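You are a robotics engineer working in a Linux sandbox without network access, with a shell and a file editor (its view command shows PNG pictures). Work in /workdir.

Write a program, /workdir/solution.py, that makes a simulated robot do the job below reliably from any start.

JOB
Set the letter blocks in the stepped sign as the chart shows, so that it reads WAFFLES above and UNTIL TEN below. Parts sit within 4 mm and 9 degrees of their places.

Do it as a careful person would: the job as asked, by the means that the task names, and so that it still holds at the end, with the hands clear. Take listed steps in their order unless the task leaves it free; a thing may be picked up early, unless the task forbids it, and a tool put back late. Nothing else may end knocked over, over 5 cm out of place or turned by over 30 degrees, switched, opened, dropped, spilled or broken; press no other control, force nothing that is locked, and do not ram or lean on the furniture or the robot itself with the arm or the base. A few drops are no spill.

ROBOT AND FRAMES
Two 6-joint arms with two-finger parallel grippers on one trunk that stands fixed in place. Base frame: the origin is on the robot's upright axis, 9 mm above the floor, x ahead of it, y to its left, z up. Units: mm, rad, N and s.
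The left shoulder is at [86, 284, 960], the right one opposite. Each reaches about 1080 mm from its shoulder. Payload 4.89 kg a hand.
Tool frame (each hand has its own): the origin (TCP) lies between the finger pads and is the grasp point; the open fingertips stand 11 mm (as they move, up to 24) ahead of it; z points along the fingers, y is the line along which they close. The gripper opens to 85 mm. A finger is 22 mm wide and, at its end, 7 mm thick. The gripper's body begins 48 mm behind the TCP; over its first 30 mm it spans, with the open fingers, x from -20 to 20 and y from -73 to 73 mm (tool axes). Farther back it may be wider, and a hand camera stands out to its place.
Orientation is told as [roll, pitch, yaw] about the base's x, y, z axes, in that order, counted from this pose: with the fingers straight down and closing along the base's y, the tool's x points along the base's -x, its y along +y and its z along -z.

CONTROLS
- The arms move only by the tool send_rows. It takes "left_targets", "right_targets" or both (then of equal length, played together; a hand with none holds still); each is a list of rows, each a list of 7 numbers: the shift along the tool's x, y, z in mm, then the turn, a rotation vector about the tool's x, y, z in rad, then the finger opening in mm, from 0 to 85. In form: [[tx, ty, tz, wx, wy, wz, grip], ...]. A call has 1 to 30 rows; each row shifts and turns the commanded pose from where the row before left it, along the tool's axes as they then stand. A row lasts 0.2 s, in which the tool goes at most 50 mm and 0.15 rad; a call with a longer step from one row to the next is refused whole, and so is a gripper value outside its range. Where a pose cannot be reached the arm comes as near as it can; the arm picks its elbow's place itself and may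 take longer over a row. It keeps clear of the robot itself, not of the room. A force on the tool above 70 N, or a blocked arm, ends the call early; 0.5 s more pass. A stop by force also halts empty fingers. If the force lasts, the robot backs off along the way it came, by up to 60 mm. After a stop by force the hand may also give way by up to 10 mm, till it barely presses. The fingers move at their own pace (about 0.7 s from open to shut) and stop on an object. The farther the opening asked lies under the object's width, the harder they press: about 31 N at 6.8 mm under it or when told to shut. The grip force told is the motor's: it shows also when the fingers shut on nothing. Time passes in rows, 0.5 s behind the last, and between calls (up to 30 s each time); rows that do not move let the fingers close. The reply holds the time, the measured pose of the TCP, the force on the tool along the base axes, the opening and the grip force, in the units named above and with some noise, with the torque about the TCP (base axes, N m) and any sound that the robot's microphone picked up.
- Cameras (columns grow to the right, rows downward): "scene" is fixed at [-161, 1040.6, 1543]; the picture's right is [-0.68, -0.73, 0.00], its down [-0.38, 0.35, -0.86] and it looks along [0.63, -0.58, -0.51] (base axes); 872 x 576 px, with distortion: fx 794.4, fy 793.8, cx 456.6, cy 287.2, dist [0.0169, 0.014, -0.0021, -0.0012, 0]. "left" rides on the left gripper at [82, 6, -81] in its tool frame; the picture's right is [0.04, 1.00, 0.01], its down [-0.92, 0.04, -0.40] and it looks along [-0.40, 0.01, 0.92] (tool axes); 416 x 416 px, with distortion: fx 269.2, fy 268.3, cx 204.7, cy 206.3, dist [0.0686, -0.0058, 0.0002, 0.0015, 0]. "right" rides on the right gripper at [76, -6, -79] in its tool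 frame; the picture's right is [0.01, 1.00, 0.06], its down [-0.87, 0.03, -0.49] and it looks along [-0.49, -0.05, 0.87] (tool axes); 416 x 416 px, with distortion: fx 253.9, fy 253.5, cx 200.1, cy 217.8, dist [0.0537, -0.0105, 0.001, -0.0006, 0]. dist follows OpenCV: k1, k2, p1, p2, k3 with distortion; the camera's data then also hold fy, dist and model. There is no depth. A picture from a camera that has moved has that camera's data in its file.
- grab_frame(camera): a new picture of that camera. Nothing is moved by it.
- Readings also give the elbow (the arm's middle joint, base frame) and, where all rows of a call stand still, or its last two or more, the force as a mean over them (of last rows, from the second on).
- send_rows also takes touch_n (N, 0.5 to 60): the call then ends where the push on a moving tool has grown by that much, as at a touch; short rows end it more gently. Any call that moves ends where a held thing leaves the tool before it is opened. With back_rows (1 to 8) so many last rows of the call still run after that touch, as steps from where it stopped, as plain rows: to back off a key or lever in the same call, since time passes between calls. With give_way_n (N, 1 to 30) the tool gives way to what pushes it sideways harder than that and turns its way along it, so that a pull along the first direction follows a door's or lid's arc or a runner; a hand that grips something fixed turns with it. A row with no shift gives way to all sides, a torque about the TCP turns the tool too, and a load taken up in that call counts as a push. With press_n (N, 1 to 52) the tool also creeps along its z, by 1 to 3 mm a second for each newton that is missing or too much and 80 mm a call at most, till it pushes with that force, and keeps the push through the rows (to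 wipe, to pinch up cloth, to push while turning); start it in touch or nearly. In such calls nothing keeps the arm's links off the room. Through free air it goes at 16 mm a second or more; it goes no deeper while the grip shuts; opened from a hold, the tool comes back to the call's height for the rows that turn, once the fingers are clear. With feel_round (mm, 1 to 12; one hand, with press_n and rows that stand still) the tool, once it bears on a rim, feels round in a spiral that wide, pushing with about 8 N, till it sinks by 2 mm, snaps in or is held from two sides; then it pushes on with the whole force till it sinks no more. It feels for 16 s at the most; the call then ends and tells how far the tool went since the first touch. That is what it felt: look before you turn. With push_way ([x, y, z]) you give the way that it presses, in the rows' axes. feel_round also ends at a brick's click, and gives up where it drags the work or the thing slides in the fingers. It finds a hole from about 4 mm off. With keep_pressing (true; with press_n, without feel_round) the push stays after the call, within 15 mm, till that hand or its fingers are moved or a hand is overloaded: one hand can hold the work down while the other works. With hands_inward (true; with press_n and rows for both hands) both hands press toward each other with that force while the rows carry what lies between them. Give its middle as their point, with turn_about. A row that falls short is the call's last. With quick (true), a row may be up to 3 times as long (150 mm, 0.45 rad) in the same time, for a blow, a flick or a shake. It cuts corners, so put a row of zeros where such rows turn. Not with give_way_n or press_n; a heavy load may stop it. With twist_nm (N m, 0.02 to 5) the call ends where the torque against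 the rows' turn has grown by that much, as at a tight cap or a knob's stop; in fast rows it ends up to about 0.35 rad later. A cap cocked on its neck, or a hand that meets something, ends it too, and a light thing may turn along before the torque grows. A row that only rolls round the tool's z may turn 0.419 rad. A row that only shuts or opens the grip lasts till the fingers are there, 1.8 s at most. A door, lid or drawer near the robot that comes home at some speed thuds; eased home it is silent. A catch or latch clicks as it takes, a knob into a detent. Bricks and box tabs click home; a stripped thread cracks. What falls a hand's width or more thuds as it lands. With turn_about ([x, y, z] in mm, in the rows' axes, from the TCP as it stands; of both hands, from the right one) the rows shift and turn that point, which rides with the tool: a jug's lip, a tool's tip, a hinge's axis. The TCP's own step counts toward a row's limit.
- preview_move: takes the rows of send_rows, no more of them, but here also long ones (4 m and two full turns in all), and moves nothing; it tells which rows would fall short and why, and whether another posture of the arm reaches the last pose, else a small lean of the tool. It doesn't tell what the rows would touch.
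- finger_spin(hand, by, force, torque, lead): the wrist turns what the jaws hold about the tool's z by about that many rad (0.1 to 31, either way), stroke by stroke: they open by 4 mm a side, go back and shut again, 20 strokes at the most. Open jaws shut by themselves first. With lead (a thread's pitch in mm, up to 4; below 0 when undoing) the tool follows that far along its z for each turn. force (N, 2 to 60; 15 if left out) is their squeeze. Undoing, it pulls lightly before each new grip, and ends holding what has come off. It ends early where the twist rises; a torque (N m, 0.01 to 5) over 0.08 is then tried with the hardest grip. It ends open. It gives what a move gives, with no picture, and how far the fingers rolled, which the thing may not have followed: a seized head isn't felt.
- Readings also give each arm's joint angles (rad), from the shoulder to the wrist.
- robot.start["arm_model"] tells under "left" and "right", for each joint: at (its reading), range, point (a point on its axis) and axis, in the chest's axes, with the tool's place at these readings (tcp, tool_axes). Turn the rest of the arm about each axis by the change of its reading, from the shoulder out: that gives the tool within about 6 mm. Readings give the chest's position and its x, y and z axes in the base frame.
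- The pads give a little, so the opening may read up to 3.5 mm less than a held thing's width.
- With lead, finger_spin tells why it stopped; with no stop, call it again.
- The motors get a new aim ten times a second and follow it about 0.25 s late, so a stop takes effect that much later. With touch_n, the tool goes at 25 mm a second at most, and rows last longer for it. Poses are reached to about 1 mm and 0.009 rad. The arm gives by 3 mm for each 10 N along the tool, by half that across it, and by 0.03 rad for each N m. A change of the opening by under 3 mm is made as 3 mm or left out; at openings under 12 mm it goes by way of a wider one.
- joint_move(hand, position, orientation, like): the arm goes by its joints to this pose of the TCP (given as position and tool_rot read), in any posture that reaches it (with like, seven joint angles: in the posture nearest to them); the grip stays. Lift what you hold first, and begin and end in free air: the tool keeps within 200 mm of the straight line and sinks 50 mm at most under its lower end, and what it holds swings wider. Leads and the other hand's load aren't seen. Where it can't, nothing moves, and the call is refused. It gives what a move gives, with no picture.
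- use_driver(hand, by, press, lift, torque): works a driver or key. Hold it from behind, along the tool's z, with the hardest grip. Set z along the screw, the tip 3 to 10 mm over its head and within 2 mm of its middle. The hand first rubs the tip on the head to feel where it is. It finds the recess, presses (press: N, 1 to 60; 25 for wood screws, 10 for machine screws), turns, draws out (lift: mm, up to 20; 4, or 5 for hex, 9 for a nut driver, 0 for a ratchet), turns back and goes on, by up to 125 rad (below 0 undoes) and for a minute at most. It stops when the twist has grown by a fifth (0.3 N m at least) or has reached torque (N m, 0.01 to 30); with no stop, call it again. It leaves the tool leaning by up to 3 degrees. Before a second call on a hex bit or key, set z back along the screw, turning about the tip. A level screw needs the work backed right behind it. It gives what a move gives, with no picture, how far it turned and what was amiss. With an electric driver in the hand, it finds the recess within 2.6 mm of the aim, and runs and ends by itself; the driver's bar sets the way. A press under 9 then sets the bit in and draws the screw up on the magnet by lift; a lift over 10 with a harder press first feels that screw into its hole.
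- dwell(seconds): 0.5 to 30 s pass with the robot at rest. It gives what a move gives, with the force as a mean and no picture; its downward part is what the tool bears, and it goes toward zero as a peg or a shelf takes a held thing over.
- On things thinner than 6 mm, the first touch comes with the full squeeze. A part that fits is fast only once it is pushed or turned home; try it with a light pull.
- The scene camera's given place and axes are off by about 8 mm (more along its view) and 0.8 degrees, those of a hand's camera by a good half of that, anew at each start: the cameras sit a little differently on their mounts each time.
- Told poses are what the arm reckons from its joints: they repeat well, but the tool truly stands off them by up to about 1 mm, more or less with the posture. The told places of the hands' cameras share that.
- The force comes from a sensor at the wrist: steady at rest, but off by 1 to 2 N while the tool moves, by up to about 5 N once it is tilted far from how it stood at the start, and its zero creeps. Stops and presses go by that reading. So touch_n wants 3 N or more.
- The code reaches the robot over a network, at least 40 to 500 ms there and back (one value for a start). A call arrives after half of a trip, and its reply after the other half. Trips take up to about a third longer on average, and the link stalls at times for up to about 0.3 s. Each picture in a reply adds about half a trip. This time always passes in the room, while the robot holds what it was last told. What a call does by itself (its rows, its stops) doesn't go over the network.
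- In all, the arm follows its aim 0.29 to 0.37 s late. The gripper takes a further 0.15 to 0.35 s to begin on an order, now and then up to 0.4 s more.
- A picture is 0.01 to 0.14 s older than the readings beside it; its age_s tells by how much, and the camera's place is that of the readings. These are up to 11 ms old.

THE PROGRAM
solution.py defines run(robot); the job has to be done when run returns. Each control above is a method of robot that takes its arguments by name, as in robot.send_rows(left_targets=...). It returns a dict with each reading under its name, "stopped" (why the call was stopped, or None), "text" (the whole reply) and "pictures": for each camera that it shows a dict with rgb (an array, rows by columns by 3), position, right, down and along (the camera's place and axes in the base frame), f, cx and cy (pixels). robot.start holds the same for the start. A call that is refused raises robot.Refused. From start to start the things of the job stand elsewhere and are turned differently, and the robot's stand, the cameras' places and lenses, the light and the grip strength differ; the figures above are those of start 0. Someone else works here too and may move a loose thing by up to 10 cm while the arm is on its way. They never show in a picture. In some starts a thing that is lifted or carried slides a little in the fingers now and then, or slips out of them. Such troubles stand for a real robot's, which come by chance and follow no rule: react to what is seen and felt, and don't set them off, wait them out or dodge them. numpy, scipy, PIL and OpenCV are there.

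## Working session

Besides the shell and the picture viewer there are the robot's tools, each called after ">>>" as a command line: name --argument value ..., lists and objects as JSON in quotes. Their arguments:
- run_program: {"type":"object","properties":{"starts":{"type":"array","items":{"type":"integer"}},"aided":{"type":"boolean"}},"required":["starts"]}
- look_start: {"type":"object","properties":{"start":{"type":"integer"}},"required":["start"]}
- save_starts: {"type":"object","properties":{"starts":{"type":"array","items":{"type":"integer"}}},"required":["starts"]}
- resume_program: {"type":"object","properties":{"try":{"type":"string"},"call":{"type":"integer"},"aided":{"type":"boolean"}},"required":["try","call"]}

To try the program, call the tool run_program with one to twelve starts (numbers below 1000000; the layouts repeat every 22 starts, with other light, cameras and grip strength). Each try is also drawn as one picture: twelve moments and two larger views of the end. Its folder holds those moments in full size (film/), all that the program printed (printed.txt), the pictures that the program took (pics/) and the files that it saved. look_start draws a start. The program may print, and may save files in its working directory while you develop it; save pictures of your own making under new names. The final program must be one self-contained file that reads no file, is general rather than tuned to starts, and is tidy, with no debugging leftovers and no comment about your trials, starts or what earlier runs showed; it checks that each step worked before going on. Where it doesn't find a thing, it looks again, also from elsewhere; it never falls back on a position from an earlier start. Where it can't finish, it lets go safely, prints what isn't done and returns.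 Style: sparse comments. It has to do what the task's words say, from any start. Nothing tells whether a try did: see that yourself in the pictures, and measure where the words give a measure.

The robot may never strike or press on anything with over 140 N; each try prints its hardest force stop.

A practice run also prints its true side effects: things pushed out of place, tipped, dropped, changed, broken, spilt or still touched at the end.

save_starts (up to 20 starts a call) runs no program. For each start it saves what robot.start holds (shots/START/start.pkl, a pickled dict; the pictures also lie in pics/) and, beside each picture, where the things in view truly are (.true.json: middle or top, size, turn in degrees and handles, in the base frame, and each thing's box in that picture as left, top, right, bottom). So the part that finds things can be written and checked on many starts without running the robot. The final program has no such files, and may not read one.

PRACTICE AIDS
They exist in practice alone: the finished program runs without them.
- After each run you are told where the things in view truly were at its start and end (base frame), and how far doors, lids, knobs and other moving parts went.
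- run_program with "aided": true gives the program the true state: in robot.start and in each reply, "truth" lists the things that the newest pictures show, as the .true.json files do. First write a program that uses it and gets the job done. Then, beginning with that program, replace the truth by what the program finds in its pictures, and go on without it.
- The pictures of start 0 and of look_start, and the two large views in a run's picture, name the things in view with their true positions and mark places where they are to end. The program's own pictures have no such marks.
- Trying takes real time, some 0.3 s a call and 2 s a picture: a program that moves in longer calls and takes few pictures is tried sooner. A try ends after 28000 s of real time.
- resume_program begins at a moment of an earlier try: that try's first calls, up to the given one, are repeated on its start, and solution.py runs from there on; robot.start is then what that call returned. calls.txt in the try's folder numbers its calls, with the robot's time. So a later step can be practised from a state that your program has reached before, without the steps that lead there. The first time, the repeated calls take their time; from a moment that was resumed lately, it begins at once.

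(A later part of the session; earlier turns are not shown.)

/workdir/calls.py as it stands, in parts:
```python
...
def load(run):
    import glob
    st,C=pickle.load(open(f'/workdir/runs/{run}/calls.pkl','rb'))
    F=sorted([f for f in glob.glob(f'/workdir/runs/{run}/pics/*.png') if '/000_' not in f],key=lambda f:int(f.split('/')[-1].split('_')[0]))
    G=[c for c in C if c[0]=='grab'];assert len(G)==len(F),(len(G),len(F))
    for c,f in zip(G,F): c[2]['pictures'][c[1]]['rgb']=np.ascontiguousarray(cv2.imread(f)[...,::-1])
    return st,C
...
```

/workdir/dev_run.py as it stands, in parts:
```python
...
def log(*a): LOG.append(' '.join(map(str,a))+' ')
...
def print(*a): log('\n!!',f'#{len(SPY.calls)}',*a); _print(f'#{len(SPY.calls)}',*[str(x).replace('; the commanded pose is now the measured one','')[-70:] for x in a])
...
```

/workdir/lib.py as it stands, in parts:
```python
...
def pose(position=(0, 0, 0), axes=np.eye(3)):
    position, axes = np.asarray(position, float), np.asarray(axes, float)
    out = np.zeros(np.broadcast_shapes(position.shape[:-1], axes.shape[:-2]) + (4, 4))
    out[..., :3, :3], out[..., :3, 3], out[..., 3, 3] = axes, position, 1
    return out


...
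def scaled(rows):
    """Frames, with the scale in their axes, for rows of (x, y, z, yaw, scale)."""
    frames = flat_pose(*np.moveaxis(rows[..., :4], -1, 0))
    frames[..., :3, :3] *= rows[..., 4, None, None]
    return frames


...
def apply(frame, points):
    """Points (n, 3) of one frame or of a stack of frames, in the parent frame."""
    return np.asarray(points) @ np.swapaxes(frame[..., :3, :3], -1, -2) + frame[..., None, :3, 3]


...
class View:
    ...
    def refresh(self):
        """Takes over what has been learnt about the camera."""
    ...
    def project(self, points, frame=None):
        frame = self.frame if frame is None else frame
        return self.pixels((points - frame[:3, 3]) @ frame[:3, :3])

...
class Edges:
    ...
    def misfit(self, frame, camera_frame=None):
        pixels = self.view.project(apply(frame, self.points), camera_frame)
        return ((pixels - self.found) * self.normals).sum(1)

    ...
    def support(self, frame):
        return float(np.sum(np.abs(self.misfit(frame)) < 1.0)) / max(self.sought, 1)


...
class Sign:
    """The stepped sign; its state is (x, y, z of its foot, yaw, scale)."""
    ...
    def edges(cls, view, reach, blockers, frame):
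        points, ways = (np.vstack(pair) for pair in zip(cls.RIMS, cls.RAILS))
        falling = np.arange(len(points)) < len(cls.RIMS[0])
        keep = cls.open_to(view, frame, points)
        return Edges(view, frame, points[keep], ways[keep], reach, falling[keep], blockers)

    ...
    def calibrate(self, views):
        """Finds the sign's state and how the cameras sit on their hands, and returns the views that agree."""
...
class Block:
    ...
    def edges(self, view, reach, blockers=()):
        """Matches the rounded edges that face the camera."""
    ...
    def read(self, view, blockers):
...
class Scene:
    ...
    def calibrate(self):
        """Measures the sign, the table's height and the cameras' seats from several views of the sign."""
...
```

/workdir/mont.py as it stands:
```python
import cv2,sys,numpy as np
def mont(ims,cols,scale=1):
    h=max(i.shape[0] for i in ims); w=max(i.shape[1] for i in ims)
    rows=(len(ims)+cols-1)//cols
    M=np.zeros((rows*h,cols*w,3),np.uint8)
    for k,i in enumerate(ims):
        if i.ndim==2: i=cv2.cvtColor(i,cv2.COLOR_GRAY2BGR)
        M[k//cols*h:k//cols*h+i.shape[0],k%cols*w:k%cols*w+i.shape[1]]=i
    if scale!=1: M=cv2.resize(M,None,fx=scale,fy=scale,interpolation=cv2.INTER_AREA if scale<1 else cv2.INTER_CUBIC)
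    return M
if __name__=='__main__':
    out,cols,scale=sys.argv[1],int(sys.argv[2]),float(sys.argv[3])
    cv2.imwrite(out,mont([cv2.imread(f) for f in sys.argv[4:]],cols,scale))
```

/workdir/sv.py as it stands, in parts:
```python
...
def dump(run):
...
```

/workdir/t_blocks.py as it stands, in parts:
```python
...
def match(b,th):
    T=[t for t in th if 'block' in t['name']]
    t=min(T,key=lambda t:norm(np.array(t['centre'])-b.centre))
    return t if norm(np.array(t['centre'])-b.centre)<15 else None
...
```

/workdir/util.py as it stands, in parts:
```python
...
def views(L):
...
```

View /workdir/tmp/m.png

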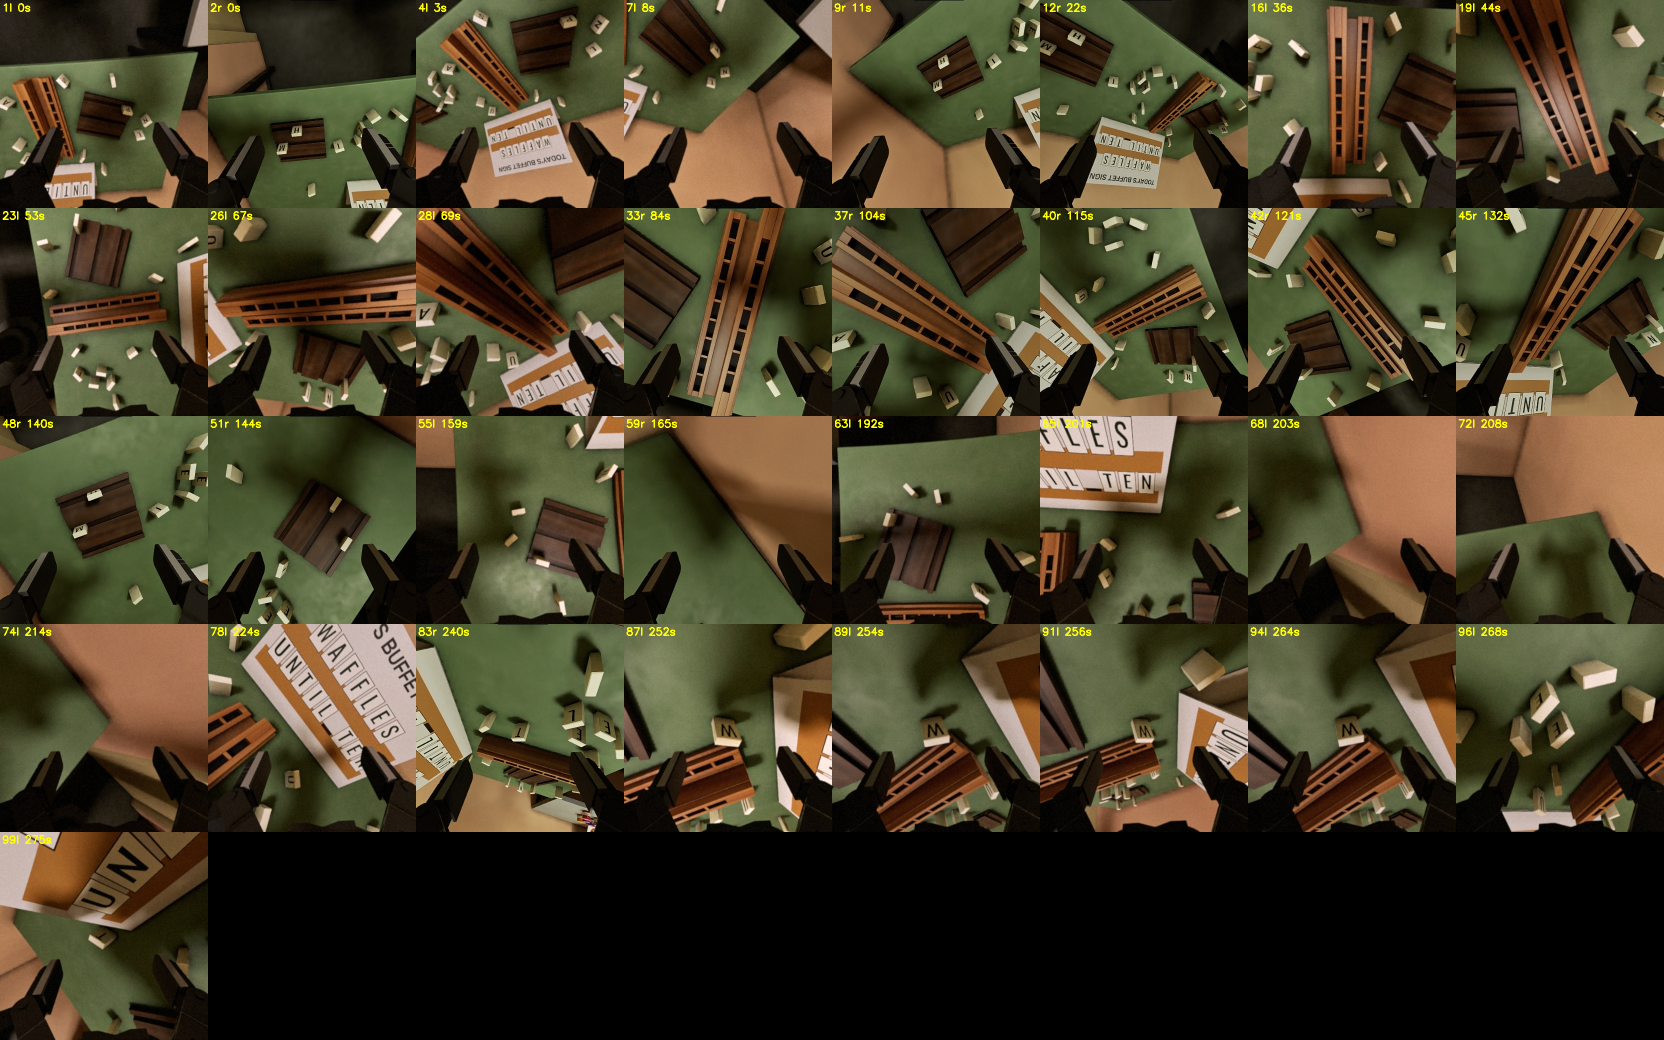

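```bash
cd /workdir && sed -n 1,45p src/p1_base.py; cat > t_sup.py <<'E'
import glob,pickle,re,numpy as np
np.set_printoptions(precision=2,suppress=True,linewidth=200)
for d in sorted(glob.glob('runs/0[12]*_start*')):
    try: S=pickle.load(open(d+'/scene.pkl','rb'));st,C=pickle.load(open(d+'/calls.pkl','rb'))
    except Exception: continue
    if int(d[5:8])<18: continue
    T=st.get('truth')
    if not T: continue
    s=[t for t in T if 'sign' in t['name']][0] if isinstance(T,list) else None
    l=open(d+'/log.txt').readline();v=[float(x) for x in re.findall(r' (\.\d\d)(?= )',l)]
    b=[t for t in T if 'block' in t['name']][0]
    print(d[5:],S['sign'][:3]-np.array(s['middle'])+[0,0,s['size'][2]/2],'%.3f'%S['sign'][4],np.array(s['size'])/S['sign'][4],np.array(b['size'])/S['sign'][4],'sup %.2f %.2f'%(np.median(v),min(v)) if v else '')
E
python3 t_sup.py
```

```text
"""Sets letter blocks in a stepped sign so that it reads WAFFLES above and UNTIL TEN below.

Lengths are in mm, angles in rad and poses are 4x4 matrices in the base frame. The frame of a
block, of the sign and of the chart has x to the reader's right, y away from the reader and z up.
"""
import copy
import itertools
import weakref
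from collections import Counter, namedtuple

import cv2
import numpy as np
from scipy import ndimage
from scipy.optimize import least_squares
from scipy.spatial.transform import Rotation

LINES = ("UNTIL TEN", "WAFFLES")

# Proportions of the parts; their common scale is measured.
BLOCK = np.array([32.0, 12.0, 48.0])
ROUNDING = 1.3
PITCH = 38.0
POCKET = np.array([33.0, 13.3, 12.0])
ROW_Y = (-28.0, 28.0)
ROW_Z = (26.0, 62.0)
SIGN_PARTS = (((-180, -50, 0), (180, 50, 14)), ((-180, -44, 14), (180, -12, 26)),
              ((-180, 12, 14), (180, 50, 50)), ((-180, 12, 50), (180, 44, 62)))
CHART = np.array([430.0, 155.0, 268.0])
TABLE = np.array([700.0, 1200.0])
GROOVE_HEIGHT, RACK_HEIGHT = 6.0, 14.0
AHEAD = np.array([800.0, 100.0, 740.0])  # The middle of the reach, at a usual table's height.

X, Y, Z = np.eye(3)
FINGERS_DOWN = np.diag([-1.0, 1.0, -1.0])
CORNERS = np.array(list(itertools.product((-1.0, 1.0), repeat=3)))


class Trouble(Exception):
    """A step did not work; places tells where things may have changed."""

    def __init__(self, what, *places):
        super().__init__(what)
        self.places = list(places)

Traceback (most recent call last):
  File "/workdir/t_sup.py", line 12, in <module>
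    print(d[5:],S['sign'][:3]-np.array(s['middle'])+[0,0,s['size'][2]/2],'%.3f'%S['sign'][4],np.array(s['size'])/S['sign'][4],np.array(b['size'])/S['sign'][4],'sup %.2f %.2f'%(np.median(v),min(v)) if v else '')
                                       ~^^^^^^^^^^
KeyError: 'middle'
```

```bash
cd /workdir && python3 -c "
import pickle
st,C=pickle.load(open('runs/029_start2009/calls.pkl','rb'));print(st['truth'][:2])"
```

```text
[{'name': 'stepped sign', 'centre': [802.0, 261.0, 771.0], 'size': [347.0, 97.0, 60.0], 'yaw': -176.0, 'tilt': 0, 'foot_top_z': [741.0, 801.0]}, {'name': 'letter n block', 'centre': [796.0, 598.0, 764.0], 'size': [31.0, 12.0, 46.0], 'yaw': -46.0, 'tilt': 0, 'foot_top_z': [741.0, 787.0]}]
```

```bash
cd /workdir && sed -i "s/s\['middle'\]/s['centre']/" t_sup.py && sed -i "s/,np.array(s\['size'\])\/S\['sign'\]\[4\],np.array(b\['size'\])\/S\['sign'\]\[4\]/,'%.1f'%(s['size'][0]\/S['sign'][4])/" t_sup.py && python3 t_sup.py
```

```text
019_start125 [ 0.29  0.24 -0.6 ] 0.935 359.4 
020_start123 [-1.   -0.15 -0.38] 0.988 359.2 
020_start125 [ 0.2   0.04 -0.08] 0.933 360.2 
020_start126 [-0.39  0.32 -0.23] 0.932 360.6 
020_start127 [-0.59  0.9   0.02] 0.927 360.3 
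020_start128 [0.2  0.04 1.  ] 0.977 361.4 
020_start129 [ 0.06 -0.53  0.13] 0.940 361.9 
020_start130 [-0.09 -0.29 -0.73] 0.926 358.5 
020_start131 [-0.    0.11  0.38] 0.938 359.1 
021_start132 [-0.66 -0.7  -0.26] 0.929 359.6 
021_start134 [-0.21  0.4   0.73] 0.952 366.6 
021_start135 [-0.81  0.08  0.55] 0.937 359.6 
021_start136 [-0.1  -0.29 -1.34] 0.991 361.2 
021_start139 [ 0.27 -1.18  0.4 ] 0.966 359.0 
021_start145 [-1.04  0.21  0.33] 0.988 359.4 
022_start156 [-0.62  0.8  -0.81] 0.967 361.0 sup 0.86 0.57
022_start157 [ 0.22 -0.31  0.09] 0.938 359.3 sup 0.88 0.81
023_start140 [0.07 0.   0.41] 0.923 362.9 sup 0.72 0.63
023_start141 [-0.11  0.18 -0.84] 0.942 360.0 sup 0.86 0.79
023_start142 [-0.16 -0.45 -0.29] 0.936 361.2 sup 0.84 0.76
023_start143 [-0.68  0.39 -1.55] 0.973 359.7 sup 0.83 0.76
024_start144 [ 0.1  -0.57 -0.87] 0.976 358.8 sup 0.79 0.71
024_start148 [-0.82 -0.87  0.08] 0.934 359.6 sup 0.85 0.69
024_start153 [-0.56 -0.5   1.93] 0.939 359.1 sup 0.76 0.61
024_start156 [-0.5   0.69 -0.94] 0.969 360.3 sup 0.86 0.72
025_start146 [-0.22  0.22 -0.66] 0.991 359.1 sup 0.87 0.77
025_start170 [-0.39  0.27  0.68] 0.935 359.4 sup 0.84 0.67
025_start175 [0.64 0.07 0.69] 0.934 361.0 sup 0.86 0.79
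025_start178 [-0.39 -0.22 -0.6 ] 0.969 360.2 sup 0.80 0.72
026_start158 [ 0.49 -0.53  0.64] 0.995 359.8 sup 0.86 0.80
026_start160 [ 0.36  0.14 -0.69] 0.983 360.1 sup 0.89 0.65
026_start161 [-0.72 -0.24 -0.29] 0.967 358.7 sup 0.82 0.72
029_start2009 [ 2.18  0.45 -4.23] 0.962 360.6 sup 0.67 0.52
```

```bash
cd /workdir && cat > mk_cal.py <<'E'
"""stores the survey's views of dev runs (pictures, tool, gap) and the truth"""
from calls import *
import glob,os,lib
from scipy.spatial.transform import Rotation
os.makedirs('cal',exist_ok=True)
for d in sorted(glob.glob('runs/0[123]*_start*')):
    run=d[5:]
    if int(run[:3])<19 or os.path.exists(f'cal/{run}.pkl') or not os.path.exists(d+'/scene.pkl'): continue
    try: st,C=load(run)
    except Exception as e: print(run,e);continue
    if not st.get('truth'): continue
    S=pickle.load(open(d+'/scene.pkl','rb'));last=st;L=[]
    for k,a,r in C:
        if k=='send':
            last=r
            if np.array(a.get('left_targets') or a.get('right_targets'))[-1,6]<80: break
        else: L.append(dict(cam=a,pic=r['pictures'][a],gap=last[a+'_finger_gap'],tool=lib.pose(last[a+'_position'],Rotation.from_euler('xyz',last[a+'_tool_rot']).as_matrix()@lib.FINGERS_DOWN)))
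    n=int(open(d+'/log.txt').readline().split()[2]) if open(d+'/log.txt').readline().startswith('cal') else 10
    for i,l in enumerate(L): l['tag']='pan' if i<6 else 'cal' if i<6+n else 'cover'
    pickle.dump(dict(L=L,truth=st['truth'],S=S),open(f'cal/{run}.pkl','wb'));print(run,len(L),n,end='; ')
E
python3 mk_cal.py; df -h . | tail -1
cat > t_cal4.py <<'E'
from util import *
from lib import *
import lib,sys
lib.log=lambda *a:None
D=pickle.load(open(f'cal/{sys.argv[1]}.pkl','rb'));V,C=views(D['L']);t=D['truth'][0]
true=np.array([*t['centre'][:2],t['foot_top_z'][0],np.radians(t['yaw']),t['size'][0]/360]);true[3]+=2*np.pi*round((D['S']['sign'][3]-true[3])/2/np.pi)
s=Sign(D['S']['sign']);W=[v for v in V if v.tag=='cal']
for k in list(range(1,len(W)+1))+[len(W)]*3:
    for v in W: v.refresh()
    g=s.calibrate(W[:k]);print(k,len(g),(s.state-true)*[1,1,1,57,100],*[c.correction*[1,1,1,57,57,57] for c in C.values()])
ims=[]
for v in W:
    e=s.edges(v,2,(),scaled(s.state));m=e.misfit(scaled(s.state));print(v.name,'%.2f'%e.support(scaled(s.state)),'%.2f %.2f'%(np.median(m),np.median(abs(m))),end=' | ')
    im=cv2.resize(v.rgb[...,::-1],None,fx=2,fy=2,interpolation=cv2.INTER_CUBIC)
    for p,mm in zip(v.project(apply(scaled(s.state),e.points)),m): cv2.circle(im,tuple(np.int32((p*2+.5)*8)),6,(0,255,0) if abs(mm)<.5 else (0,255,255) if abs(mm)<1 else (255,0,255),-1,shift=3)
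    ims.append(im)
cv2.imwrite('tmp/m.png',mont([ims[i] for i in map(int,sys.argv[2].split(','))],2,1))
E
python3 t_cal4.py 029_start2009 0,1,3,4
```

```text
/dev/vda        252G  5.9G   76G   8% /Traceback (most recent call last):
  File "/workdir/mk_cal.py", line 18, in <module>
    n=int(open(d+'/log.txt').readline().split()[2]) if open(d+'/log.txt').readline().startswith('cal') else 10
      ~~~^^^^^^^^^^^^^^^^^^^^^^^^^^^^^^^^^^^^^^^^^^
ValueError: invalid literal for int() with base 10: '4]'
Traceback (most recent call last):
  File "/workdir/t_cal4.py", line 5, in <module>
    D=pickle.load(open(f'cal/{sys.argv[1]}.pkl','rb'));V,C=views(D['L']);t=D['truth'][0]
                  ~~~~^^^^^^^^^^^^^^^^^^^^^^^^^^^^^^^
FileNotFoundError: [Errno 2] No such file or directory: 'cal/029_start2009.pkl'
```

View /workdir/tmp/m.png

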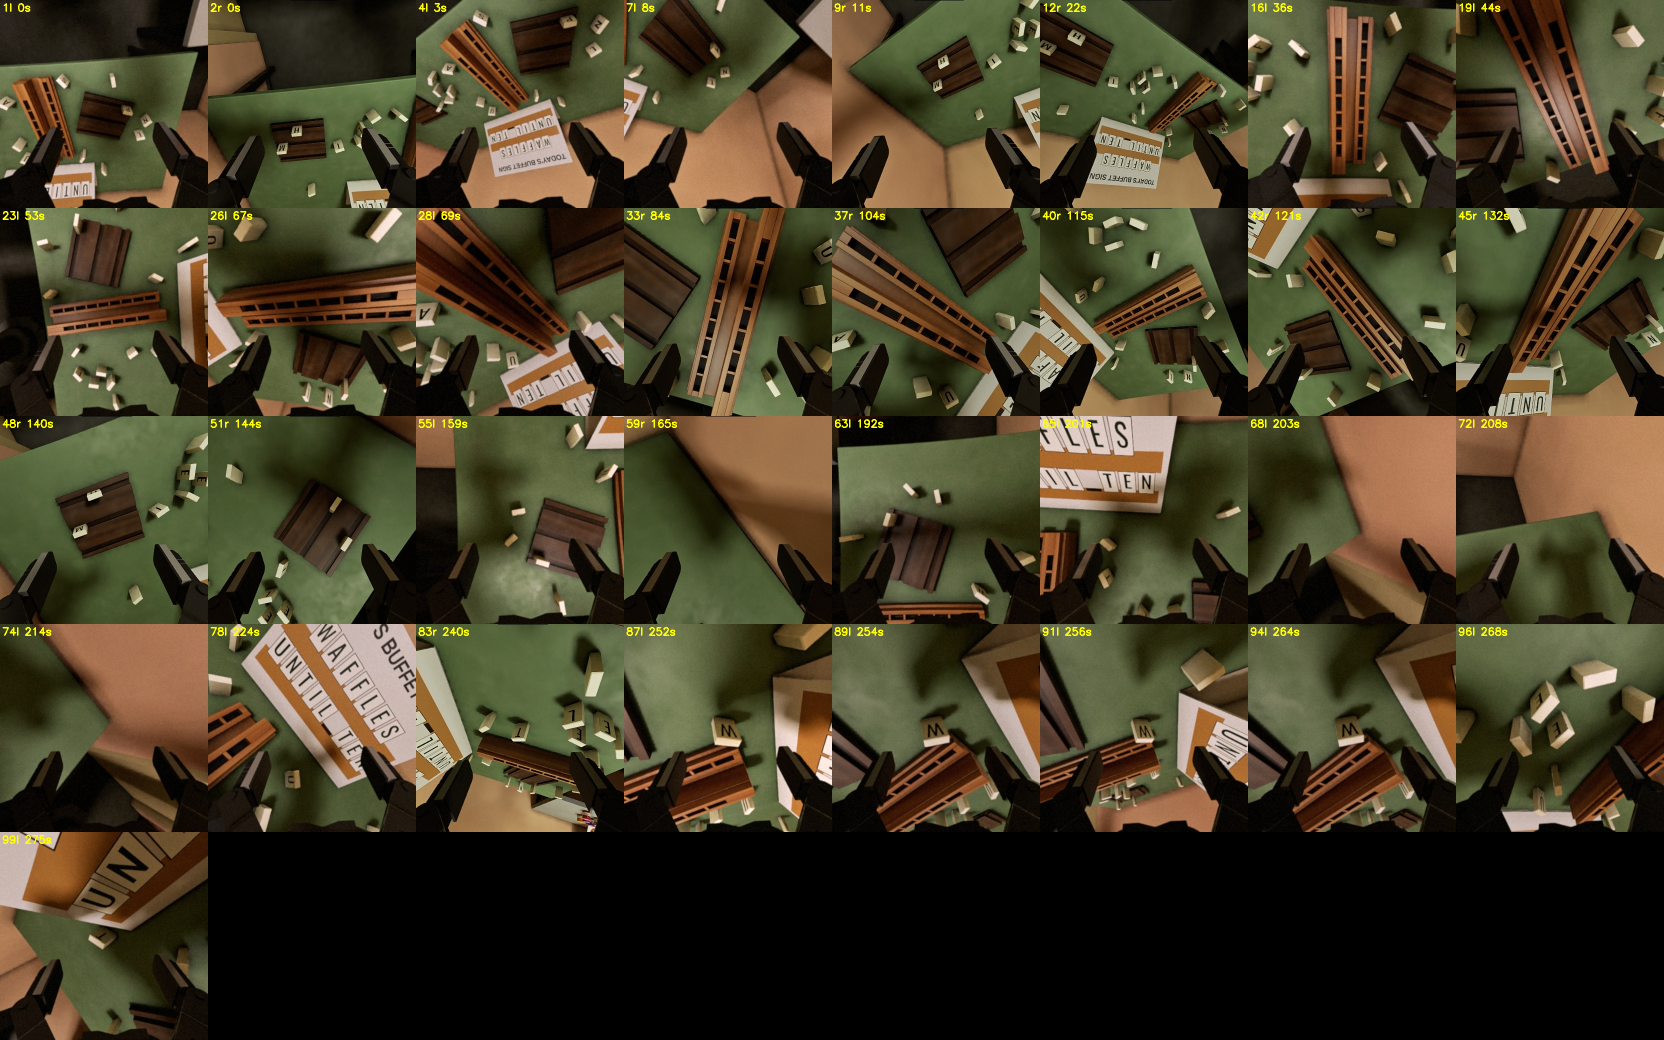

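```bash
cd /workdir && python3 - <<'E'
s=open('mk_cal.py').read()
import re
s=re.sub(r"    n=int.*\n","    import re;m=re.match(r'cal \\\\d+ (\\\\d+) ',open(d+'/log.txt').readline());n=int(m.group(1)) if m else 10\n",s)
open('mk_cal.py','w').write(s)
E
python3 mk_cal.py; python3 t_cal4.py 029_start2009 0,1,3,4
```

```text
019_start125 32 10; 020_start120 [Errno 2] No such file or directory: '/workdir/runs/020_start120/calls.pkl'
020_start123 29 10; 020_start124 [Errno 2] No such file or directory: '/workdir/runs/020_start124/calls.pkl'
020_start125 31 10; 020_start126 29 10; 020_start127 28 10; 020_start128 33 10; 020_start129 32 10; 020_start130 30 10; 020_start131 36 10; 021_start132 33 10; 021_start134 59 10; 021_start135 55 10; 021_start136 28 10; 021_start139 27 10; 021_start145 31 10; 022_start156 46 10; 022_start157 32 10; 023_start140 35 10; 023_start141 33 10; 023_start142 35 10; 023_start143 32 10; 024_start144 34 11; 024_start148 28 10; 024_start153 35 10; 024_start156 36 10; 025_start146 37 10; 025_start170 28 10; 025_start175 34 10; 025_start178 37 10; 026_start158 34 10; 026_start160 34 10; 026_start161 34 10; 029_start2009 40 10; 1 1 [ 1.162  0.456 -4.709 -0.168 -0.322] [ 0.002  0.026 -0.045  0.025 -0.559 -0.137] [0. 0. 0. 0. 0. 0.]
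2 2 [ 0.089  0.716 -7.101 -0.18   0.618] [-0.197 -1.767 -1.271 -0.032 -0.475 -0.087] [0. 0. 0. 0. 0. 0.]
3 3 [ 0.704  0.786 -0.541 -0.322  0.131] [ 1.036 -0.343 -5.898 -0.161 -0.617  0.   ] [0. 0. 0. 0. 0. 0.]
4 4 [ 0.687  0.824  0.159 -0.088 -0.246] [ 0.911 -0.017 -5.128 -0.11  -0.588 -0.222] [0. 0. 0. 0. 0. 0.]
5 5 [ 0.558  0.747  0.27  -0.182 -0.341] [ 1.444 -0.088 -4.96  -0.126 -0.688 -0.153] [0. 0. 0. 0. 0. 0.]
6 6 [ 0.545  0.743  0.243 -0.239 -0.211] [ 1.534 -0.067 -5.335 -0.125 -0.706 -0.098] [-0.218  1.721  3.494 -0.192  0.18  -0.224]
7 7 [ 0.594  0.688 -0.442 -0.289 -0.104] [ 1.348 -0.742 -5.088 -0.208 -0.681 -0.053] [ 0.026 -0.431  3.303 -0.108  0.306 -0.18 ]
8 8 [ 0.804  0.598 -1.387 -0.201  0.43 ] [ 0.933 -1.557 -5.855 -0.311 -0.607 -0.138] [-3.438 -1.546  2.24  -0.431  1.15  -0.098]
9 9 [ 1.503  0.506 -3.14  -0.364 -0.262] [ 0.134 -3.92  -2.073 -0.623 -0.492  0.014] [-0.854 -0.672  6.955 -0.315  0.541  0.041]
10 10 [ 2.193  0.452 -4.259 -0.308 -0.15 ] [-0.776 -5.335 -1.508 -0.81  -0.333 -0.033] [-0.363  0.691  7.773  0.     0.508  0.057]
10 10 [ 2.186  0.449 -4.244 -0.311 -0.147] [-0.788 -5.315 -1.499 -0.808 -0.33  -0.031] [-0.353  0.697  7.748  0.     0.506  0.06 ]
10 10 [ 2.185  0.447 -4.234 -0.308 -0.152] [-0.796 -5.316 -1.495 -0.809 -0.329 -0.034] [-0.353  0.701  7.752  0.001  0.506  0.057]
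10 10 [ 2.188  0.45  -4.242 -0.31  -0.159] [-0.788 -5.31  -1.466 -0.807 -0.33  -0.033] [-0.36   0.698  7.781  0.001  0.507  0.059]
left 0.80 -0.28 0.46 | left 0.84 -0.22 0.42 | left 0.92 -0.10 0.50 | left 0.86 -0.10 0.53 | left 0.85 -0.08 0.39 | right 0.88 0.09 0.48 | right 0.95 0.00 0.24 | right 0.99 0.03 0.19 | right 1.00 0.01 0.15 | right 0.98 0.09 0.29 | 
```

View /workdir/tmp/m.png

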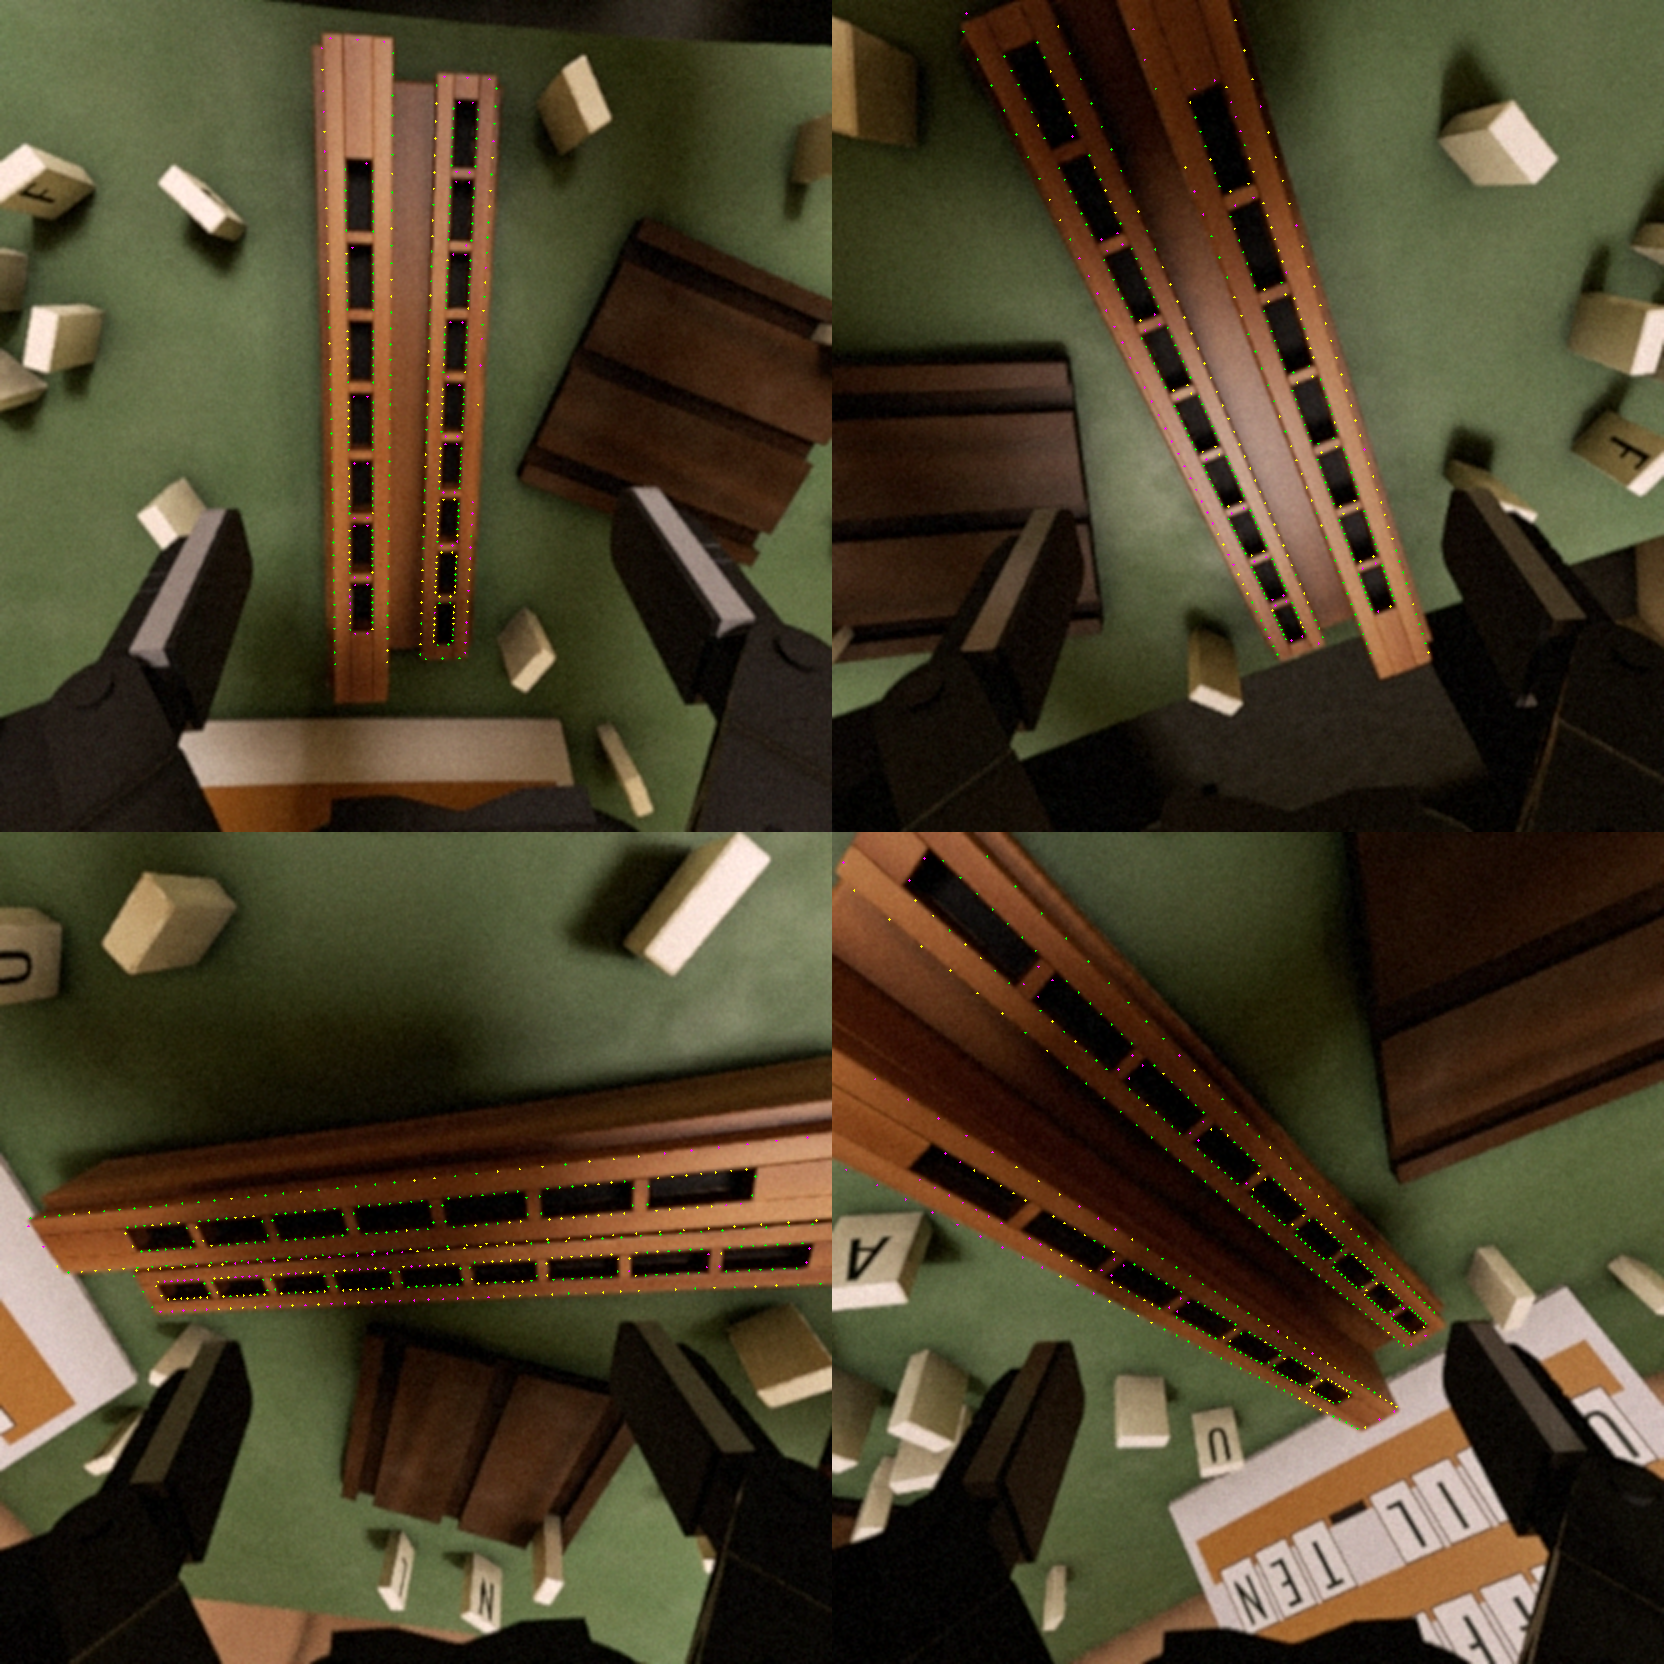

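```bash
cd /workdir && sed -n 45,262p src/p1_base.py | grep -v '^$' | head -190
```

```text
# ---------------------------------------------------------------- geometry
def turn(vector):
    return Rotation.from_rotvec(vector).as_matrix()
def pose(position=(0, 0, 0), axes=np.eye(3)):
    position, axes = np.asarray(position, float), np.asarray(axes, float)
    out = np.zeros(np.broadcast_shapes(position.shape[:-1], axes.shape[:-2]) + (4, 4))
    out[..., :3, :3], out[..., :3, 3], out[..., 3, 3] = axes, position, 1
    return out
def flat_pose(x, y, z, yaw):
    x, y, z, yaw = np.broadcast_arrays(x, y, z, yaw)
    return pose(np.stack([x, y, z], -1), turn(yaw[..., None] * Z))
def scaled(rows):
    """Frames, with the scale in their axes, for rows of (x, y, z, yaw, scale)."""
    frames = flat_pose(*np.moveaxis(rows[..., :4], -1, 0))
    frames[..., :3, :3] *= rows[..., 4, None, None]
    return frames
def inverse(frame):
    return np.linalg.inv(frame)
def apply(frame, points):
    """Points (n, 3) of one frame or of a stack of frames, in the parent frame."""
    return np.asarray(points) @ np.swapaxes(frame[..., :3, :3], -1, -2) + frame[..., None, :3, 3]
def shifted(frame, shift):
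    return pose(frame[..., :3, 3] + shift, frame[..., :3, :3])
def moved(frame, step):
    """The frame after steps of a shift and a turn about its own origin, both in base axes."""
    return pose(frame[:3, 3] + step[..., :3], turn(step[..., 3:]) @ frame[:3, :3])
def nudged(frame, step):
    """The frame after steps (dx, dy, dyaw) on the table."""
    return moved(frame, step @ np.eye(6)[[0, 1, 5]])
def heading(vector):
    return np.arctan2(vector[..., 1], vector[..., 0])
def norm(vectors):
    return np.linalg.norm(vectors, axis=-1)
def unit(vectors):
    return vectors / np.maximum(norm(vectors), 1e-9)[..., None]
def difference(a, b):
    """Distance and angle between two poses."""
    return norm(a[:3, 3] - b[:3, 3]), Rotation.from_matrix(a[:3, :3].T @ b[:3, :3]).magnitude()
def grid(*axes):
    return np.stack(np.meshgrid(*axes, indexing="ij"), -1).reshape(-1, len(axes)).astype(float)
def ramp(value, zero, one):
    return np.clip((value - zero) / (one - zero), 0, 1)
def climb(score, start, steps, rounds):
    """Pattern search for the greatest score; score takes a stack of parameter rows."""
    best = np.array(start, float)
    pattern = grid(*[(0, -step, step) if step else (0,) for step in steps])
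    pattern = pattern[np.count_nonzero(pattern, 1) <= 3]
    for _ in range(rounds):
        for _ in range(8):
            values = score(best + pattern)
            index = int(np.argmax(values))
            best = best + pattern[index]
            if index == 0:
                break
        pattern = pattern / 2
    return best, float(values[index])
class Box:
    def __init__(self, frame, half):
        self.frame, self.half = frame, np.asarray(half, float)
    @classmethod
    def between(cls, frame, low, high):
        low, high = np.asarray(low, float), np.asarray(high, float)
        return cls(frame @ pose((low + high) / 2), (high - low) / 2)
    def local(self, points):
        return (points - self.frame[:3, 3]) @ self.frame[:3, :3]
    def corners(self, grow=0.0):
        return apply(self.frame, CORNERS * (self.half + grow))
    def distance(self, points):
        beyond = np.moveaxis(np.abs(self.local(points)) - self.half, -1, 0).copy()
        return np.sqrt(np.sum(np.maximum(beyond, 0) ** 2, 0)) + np.minimum(beyond.max(0), 0)
    def hides(self, eye, points, grow=0.0):
        """Whether the box stands between the eye and each point."""
        start = self.local(eye)
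        way = self.local(points) - start
        way = np.where(np.abs(way) < 1e-9, 1e-9, way)
        a, b = (-self.half - grow - start) / way, (self.half + grow - start) / way
        enter, leave = np.minimum(a, b).max(-1), np.maximum(a, b).min(-1)
        return (enter < leave) & (enter < 1) & (leave > 0)
def hidden(boxes, eye, points, grow=0.0):
    out = np.zeros(np.broadcast_shapes(np.shape(eye), np.shape(points))[:-1], bool)
    for box in boxes:
        out |= box.hides(eye, points, grow)
    return out
def room(centres, radii, boxes, most=40.0):
    """The least distance from the boxes for each row of balls."""
    least = np.full(len(centres), most)
    low, high = (centres - radii[:, None]).min(1) - most, (centres + radii[:, None]).max(1) + most
    for box in boxes:
        corners = box.corners()
        near = ((low < corners.max(0)) & (high > corners.min(0))).all(1)
        least[near] = np.minimum(least[near], (box.distance(centres[near]) - radii).min(1))
    return least
# ---------------------------------------------------------------- the arm's shape
def fingertip(gap):
    """How far the fingertips stand ahead of the TCP at this opening."""
    return np.sqrt(57.5 ** 2 - (gap / 2 - 5.7) ** 2) - 33.0
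def finger_balls(gap):
    """Balls (x, y, z, radius) in the tool frame that stand for both fingers."""
    side, tip = gap / 2, fingertip(gap)
    balls = [(x, side + 3.6, tip - back, 3.6) for x in (-8, 0, 8) for back in (3, 9, 16, 24, 33)]
    balls += [(x, side + out, tip - back, radius) for x in (-3, 3)
              for out, back, radius in ((8, 20, 6), (11, 30, 7), (14, 40, 9), (24, 51, 9))]
    balls += [(x, side + 8, tip - 46, 8) for x in (-12, 12)]
    balls += [(x, side * 0.6 + 10, tip - 64, 10) for x in (-10, 10)]
    balls += [(0, side * 0.6 + 41, tip - 68, 12), (0, 62, -80, 14)]
    balls = np.array(balls, float)
    return np.vstack([balls, balls * [1, -1, 1, 1]])
class Kinematics:
    """Postures are (heading, shoulder, elbow, wrist pitch from level, wrist roll, spin)."""
    LEAST_ELBOW = 0.11
    MOST_SPIN = 2.95
    def __init__(self, model, chest):
        points, axes = np.array(model["point"]), np.array(model["axis"])
        across = axes[1]
        self.shoulder = points[0] + chest
        self.upper = norm(np.cross(points[3] - points[1], across))
        self.fore = norm(np.cross(points[4] - points[3], across))
        self.offset = (points[5] - points[0]) @ across
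        self.wrist = norm(np.cross(points[6] - points[5], axes[6]))
        self.tool = abs((points[5] - model["tcp"]) @ axes[6])
        self.span = (self.upper + self.fore) * np.cos(self.LEAST_ELBOW / 2)
    def chain(self, postures):
        """Tool poses, the joints (elbow and three at the wrist) and the arm's sideways axis."""
        head, lift, elbow, pitch, roll, spin = np.moveaxis(np.asarray(postures)[..., None], -2, 0)
        out, across = np.cos(head) * X + np.sin(head) * Y, np.cos(head) * Y - np.sin(head) * X
        axes = turn(head * Z) @ turn(pitch * Y) @ turn(roll * X) @ turn(spin * Z) @ FINGERS_DOWN
        first = self.shoulder + self.upper * (np.sin(lift) * out + np.cos(lift) * Z)
        second = first + self.fore * (np.sin(lift + elbow) * out + np.cos(lift + elbow) * Z)
        third = second + self.offset * across
        fourth = third + self.wrist * (np.cos(pitch) * out - np.sin(pitch) * Z)
        return pose(fourth + self.tool * axes[..., 2], axes), (first, second, third, fourth), across
    def tool_pose(self, postures):
        return self.chain(postures)[0]
    def solve(self, tools, short=0.0):
        """The postures nearest to tool poses, and whether each can be taken and falls short by no more than that."""
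        along = tools[..., :3, 2]
        centre = tools[..., :3, 3] - self.tool * along - self.shoulder
        head = heading(centre) - np.arcsin(np.clip(self.offset / norm(centre[..., :2]), -1, 1))
        rest = turn(-head[..., None] * Z) @ tools[..., :3, :3] @ FINGERS_DOWN
        pitch = np.arctan2(rest[..., 0, 2], rest[..., 2, 2])
        roll = -np.arcsin(np.clip(rest[..., 1, 2], -1, 1))
        spin = np.arctan2(rest[..., 1, 0], rest[..., 1, 1])
        out = centre[..., 0] * np.cos(head) + centre[..., 1] * np.sin(head) - self.wrist * np.cos(pitch)
        up = centre[..., 2] + self.wrist * np.sin(pitch)
        cosine = (out ** 2 + up ** 2 - self.upper ** 2 - self.fore ** 2) / (2 * self.upper * self.fore)
        elbow = np.arccos(np.clip(cosine, -1, np.cos(self.LEAST_ELBOW)))
        lift = np.arctan2(out, up) - np.arctan2(self.fore * np.sin(elbow), self.upper + self.fore * np.cos(elbow))
        fine = ((np.hypot(out, up) < self.span + short) & (out > 150) & (elbow < 2.6) & (lift > -0.6)
                & (np.abs(spin) < self.MOST_SPIN) & (np.abs(roll) < 1.1) & (pitch < 0.9) & (pitch > -1.3))
        return np.stack([head, lift, elbow, pitch, roll, spin], -1), fine
    def link_balls(self, postures):
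        """Centres (postures, n, 3) and radii of balls that stand for the arm's links."""
        tools, (elbow, second, third, fourth), across = self.chain(postures)
        inward, along = np.sign(self.offset) * across, tools[..., :3, 2]
        ahead = (fourth - third) / self.wrist
        balls = [(elbow + (second - elbow) * share, 48) for share in np.linspace(0.15, 1, 8)]
        balls += [(elbow, 52), (elbow + 135 * inward, 68), (second - 15 * inward, 48), (second + 65 * inward, 44)]
        balls += [(third + step * ahead, 47) for step in (-20, 15, 50)]
        balls += [(fourth + step * along, 46) for step in (-20, 15, 50, 85)]
        return np.stack([centre for centre, _ in balls], -2), np.array([radius for _, radius in balls], float)
```

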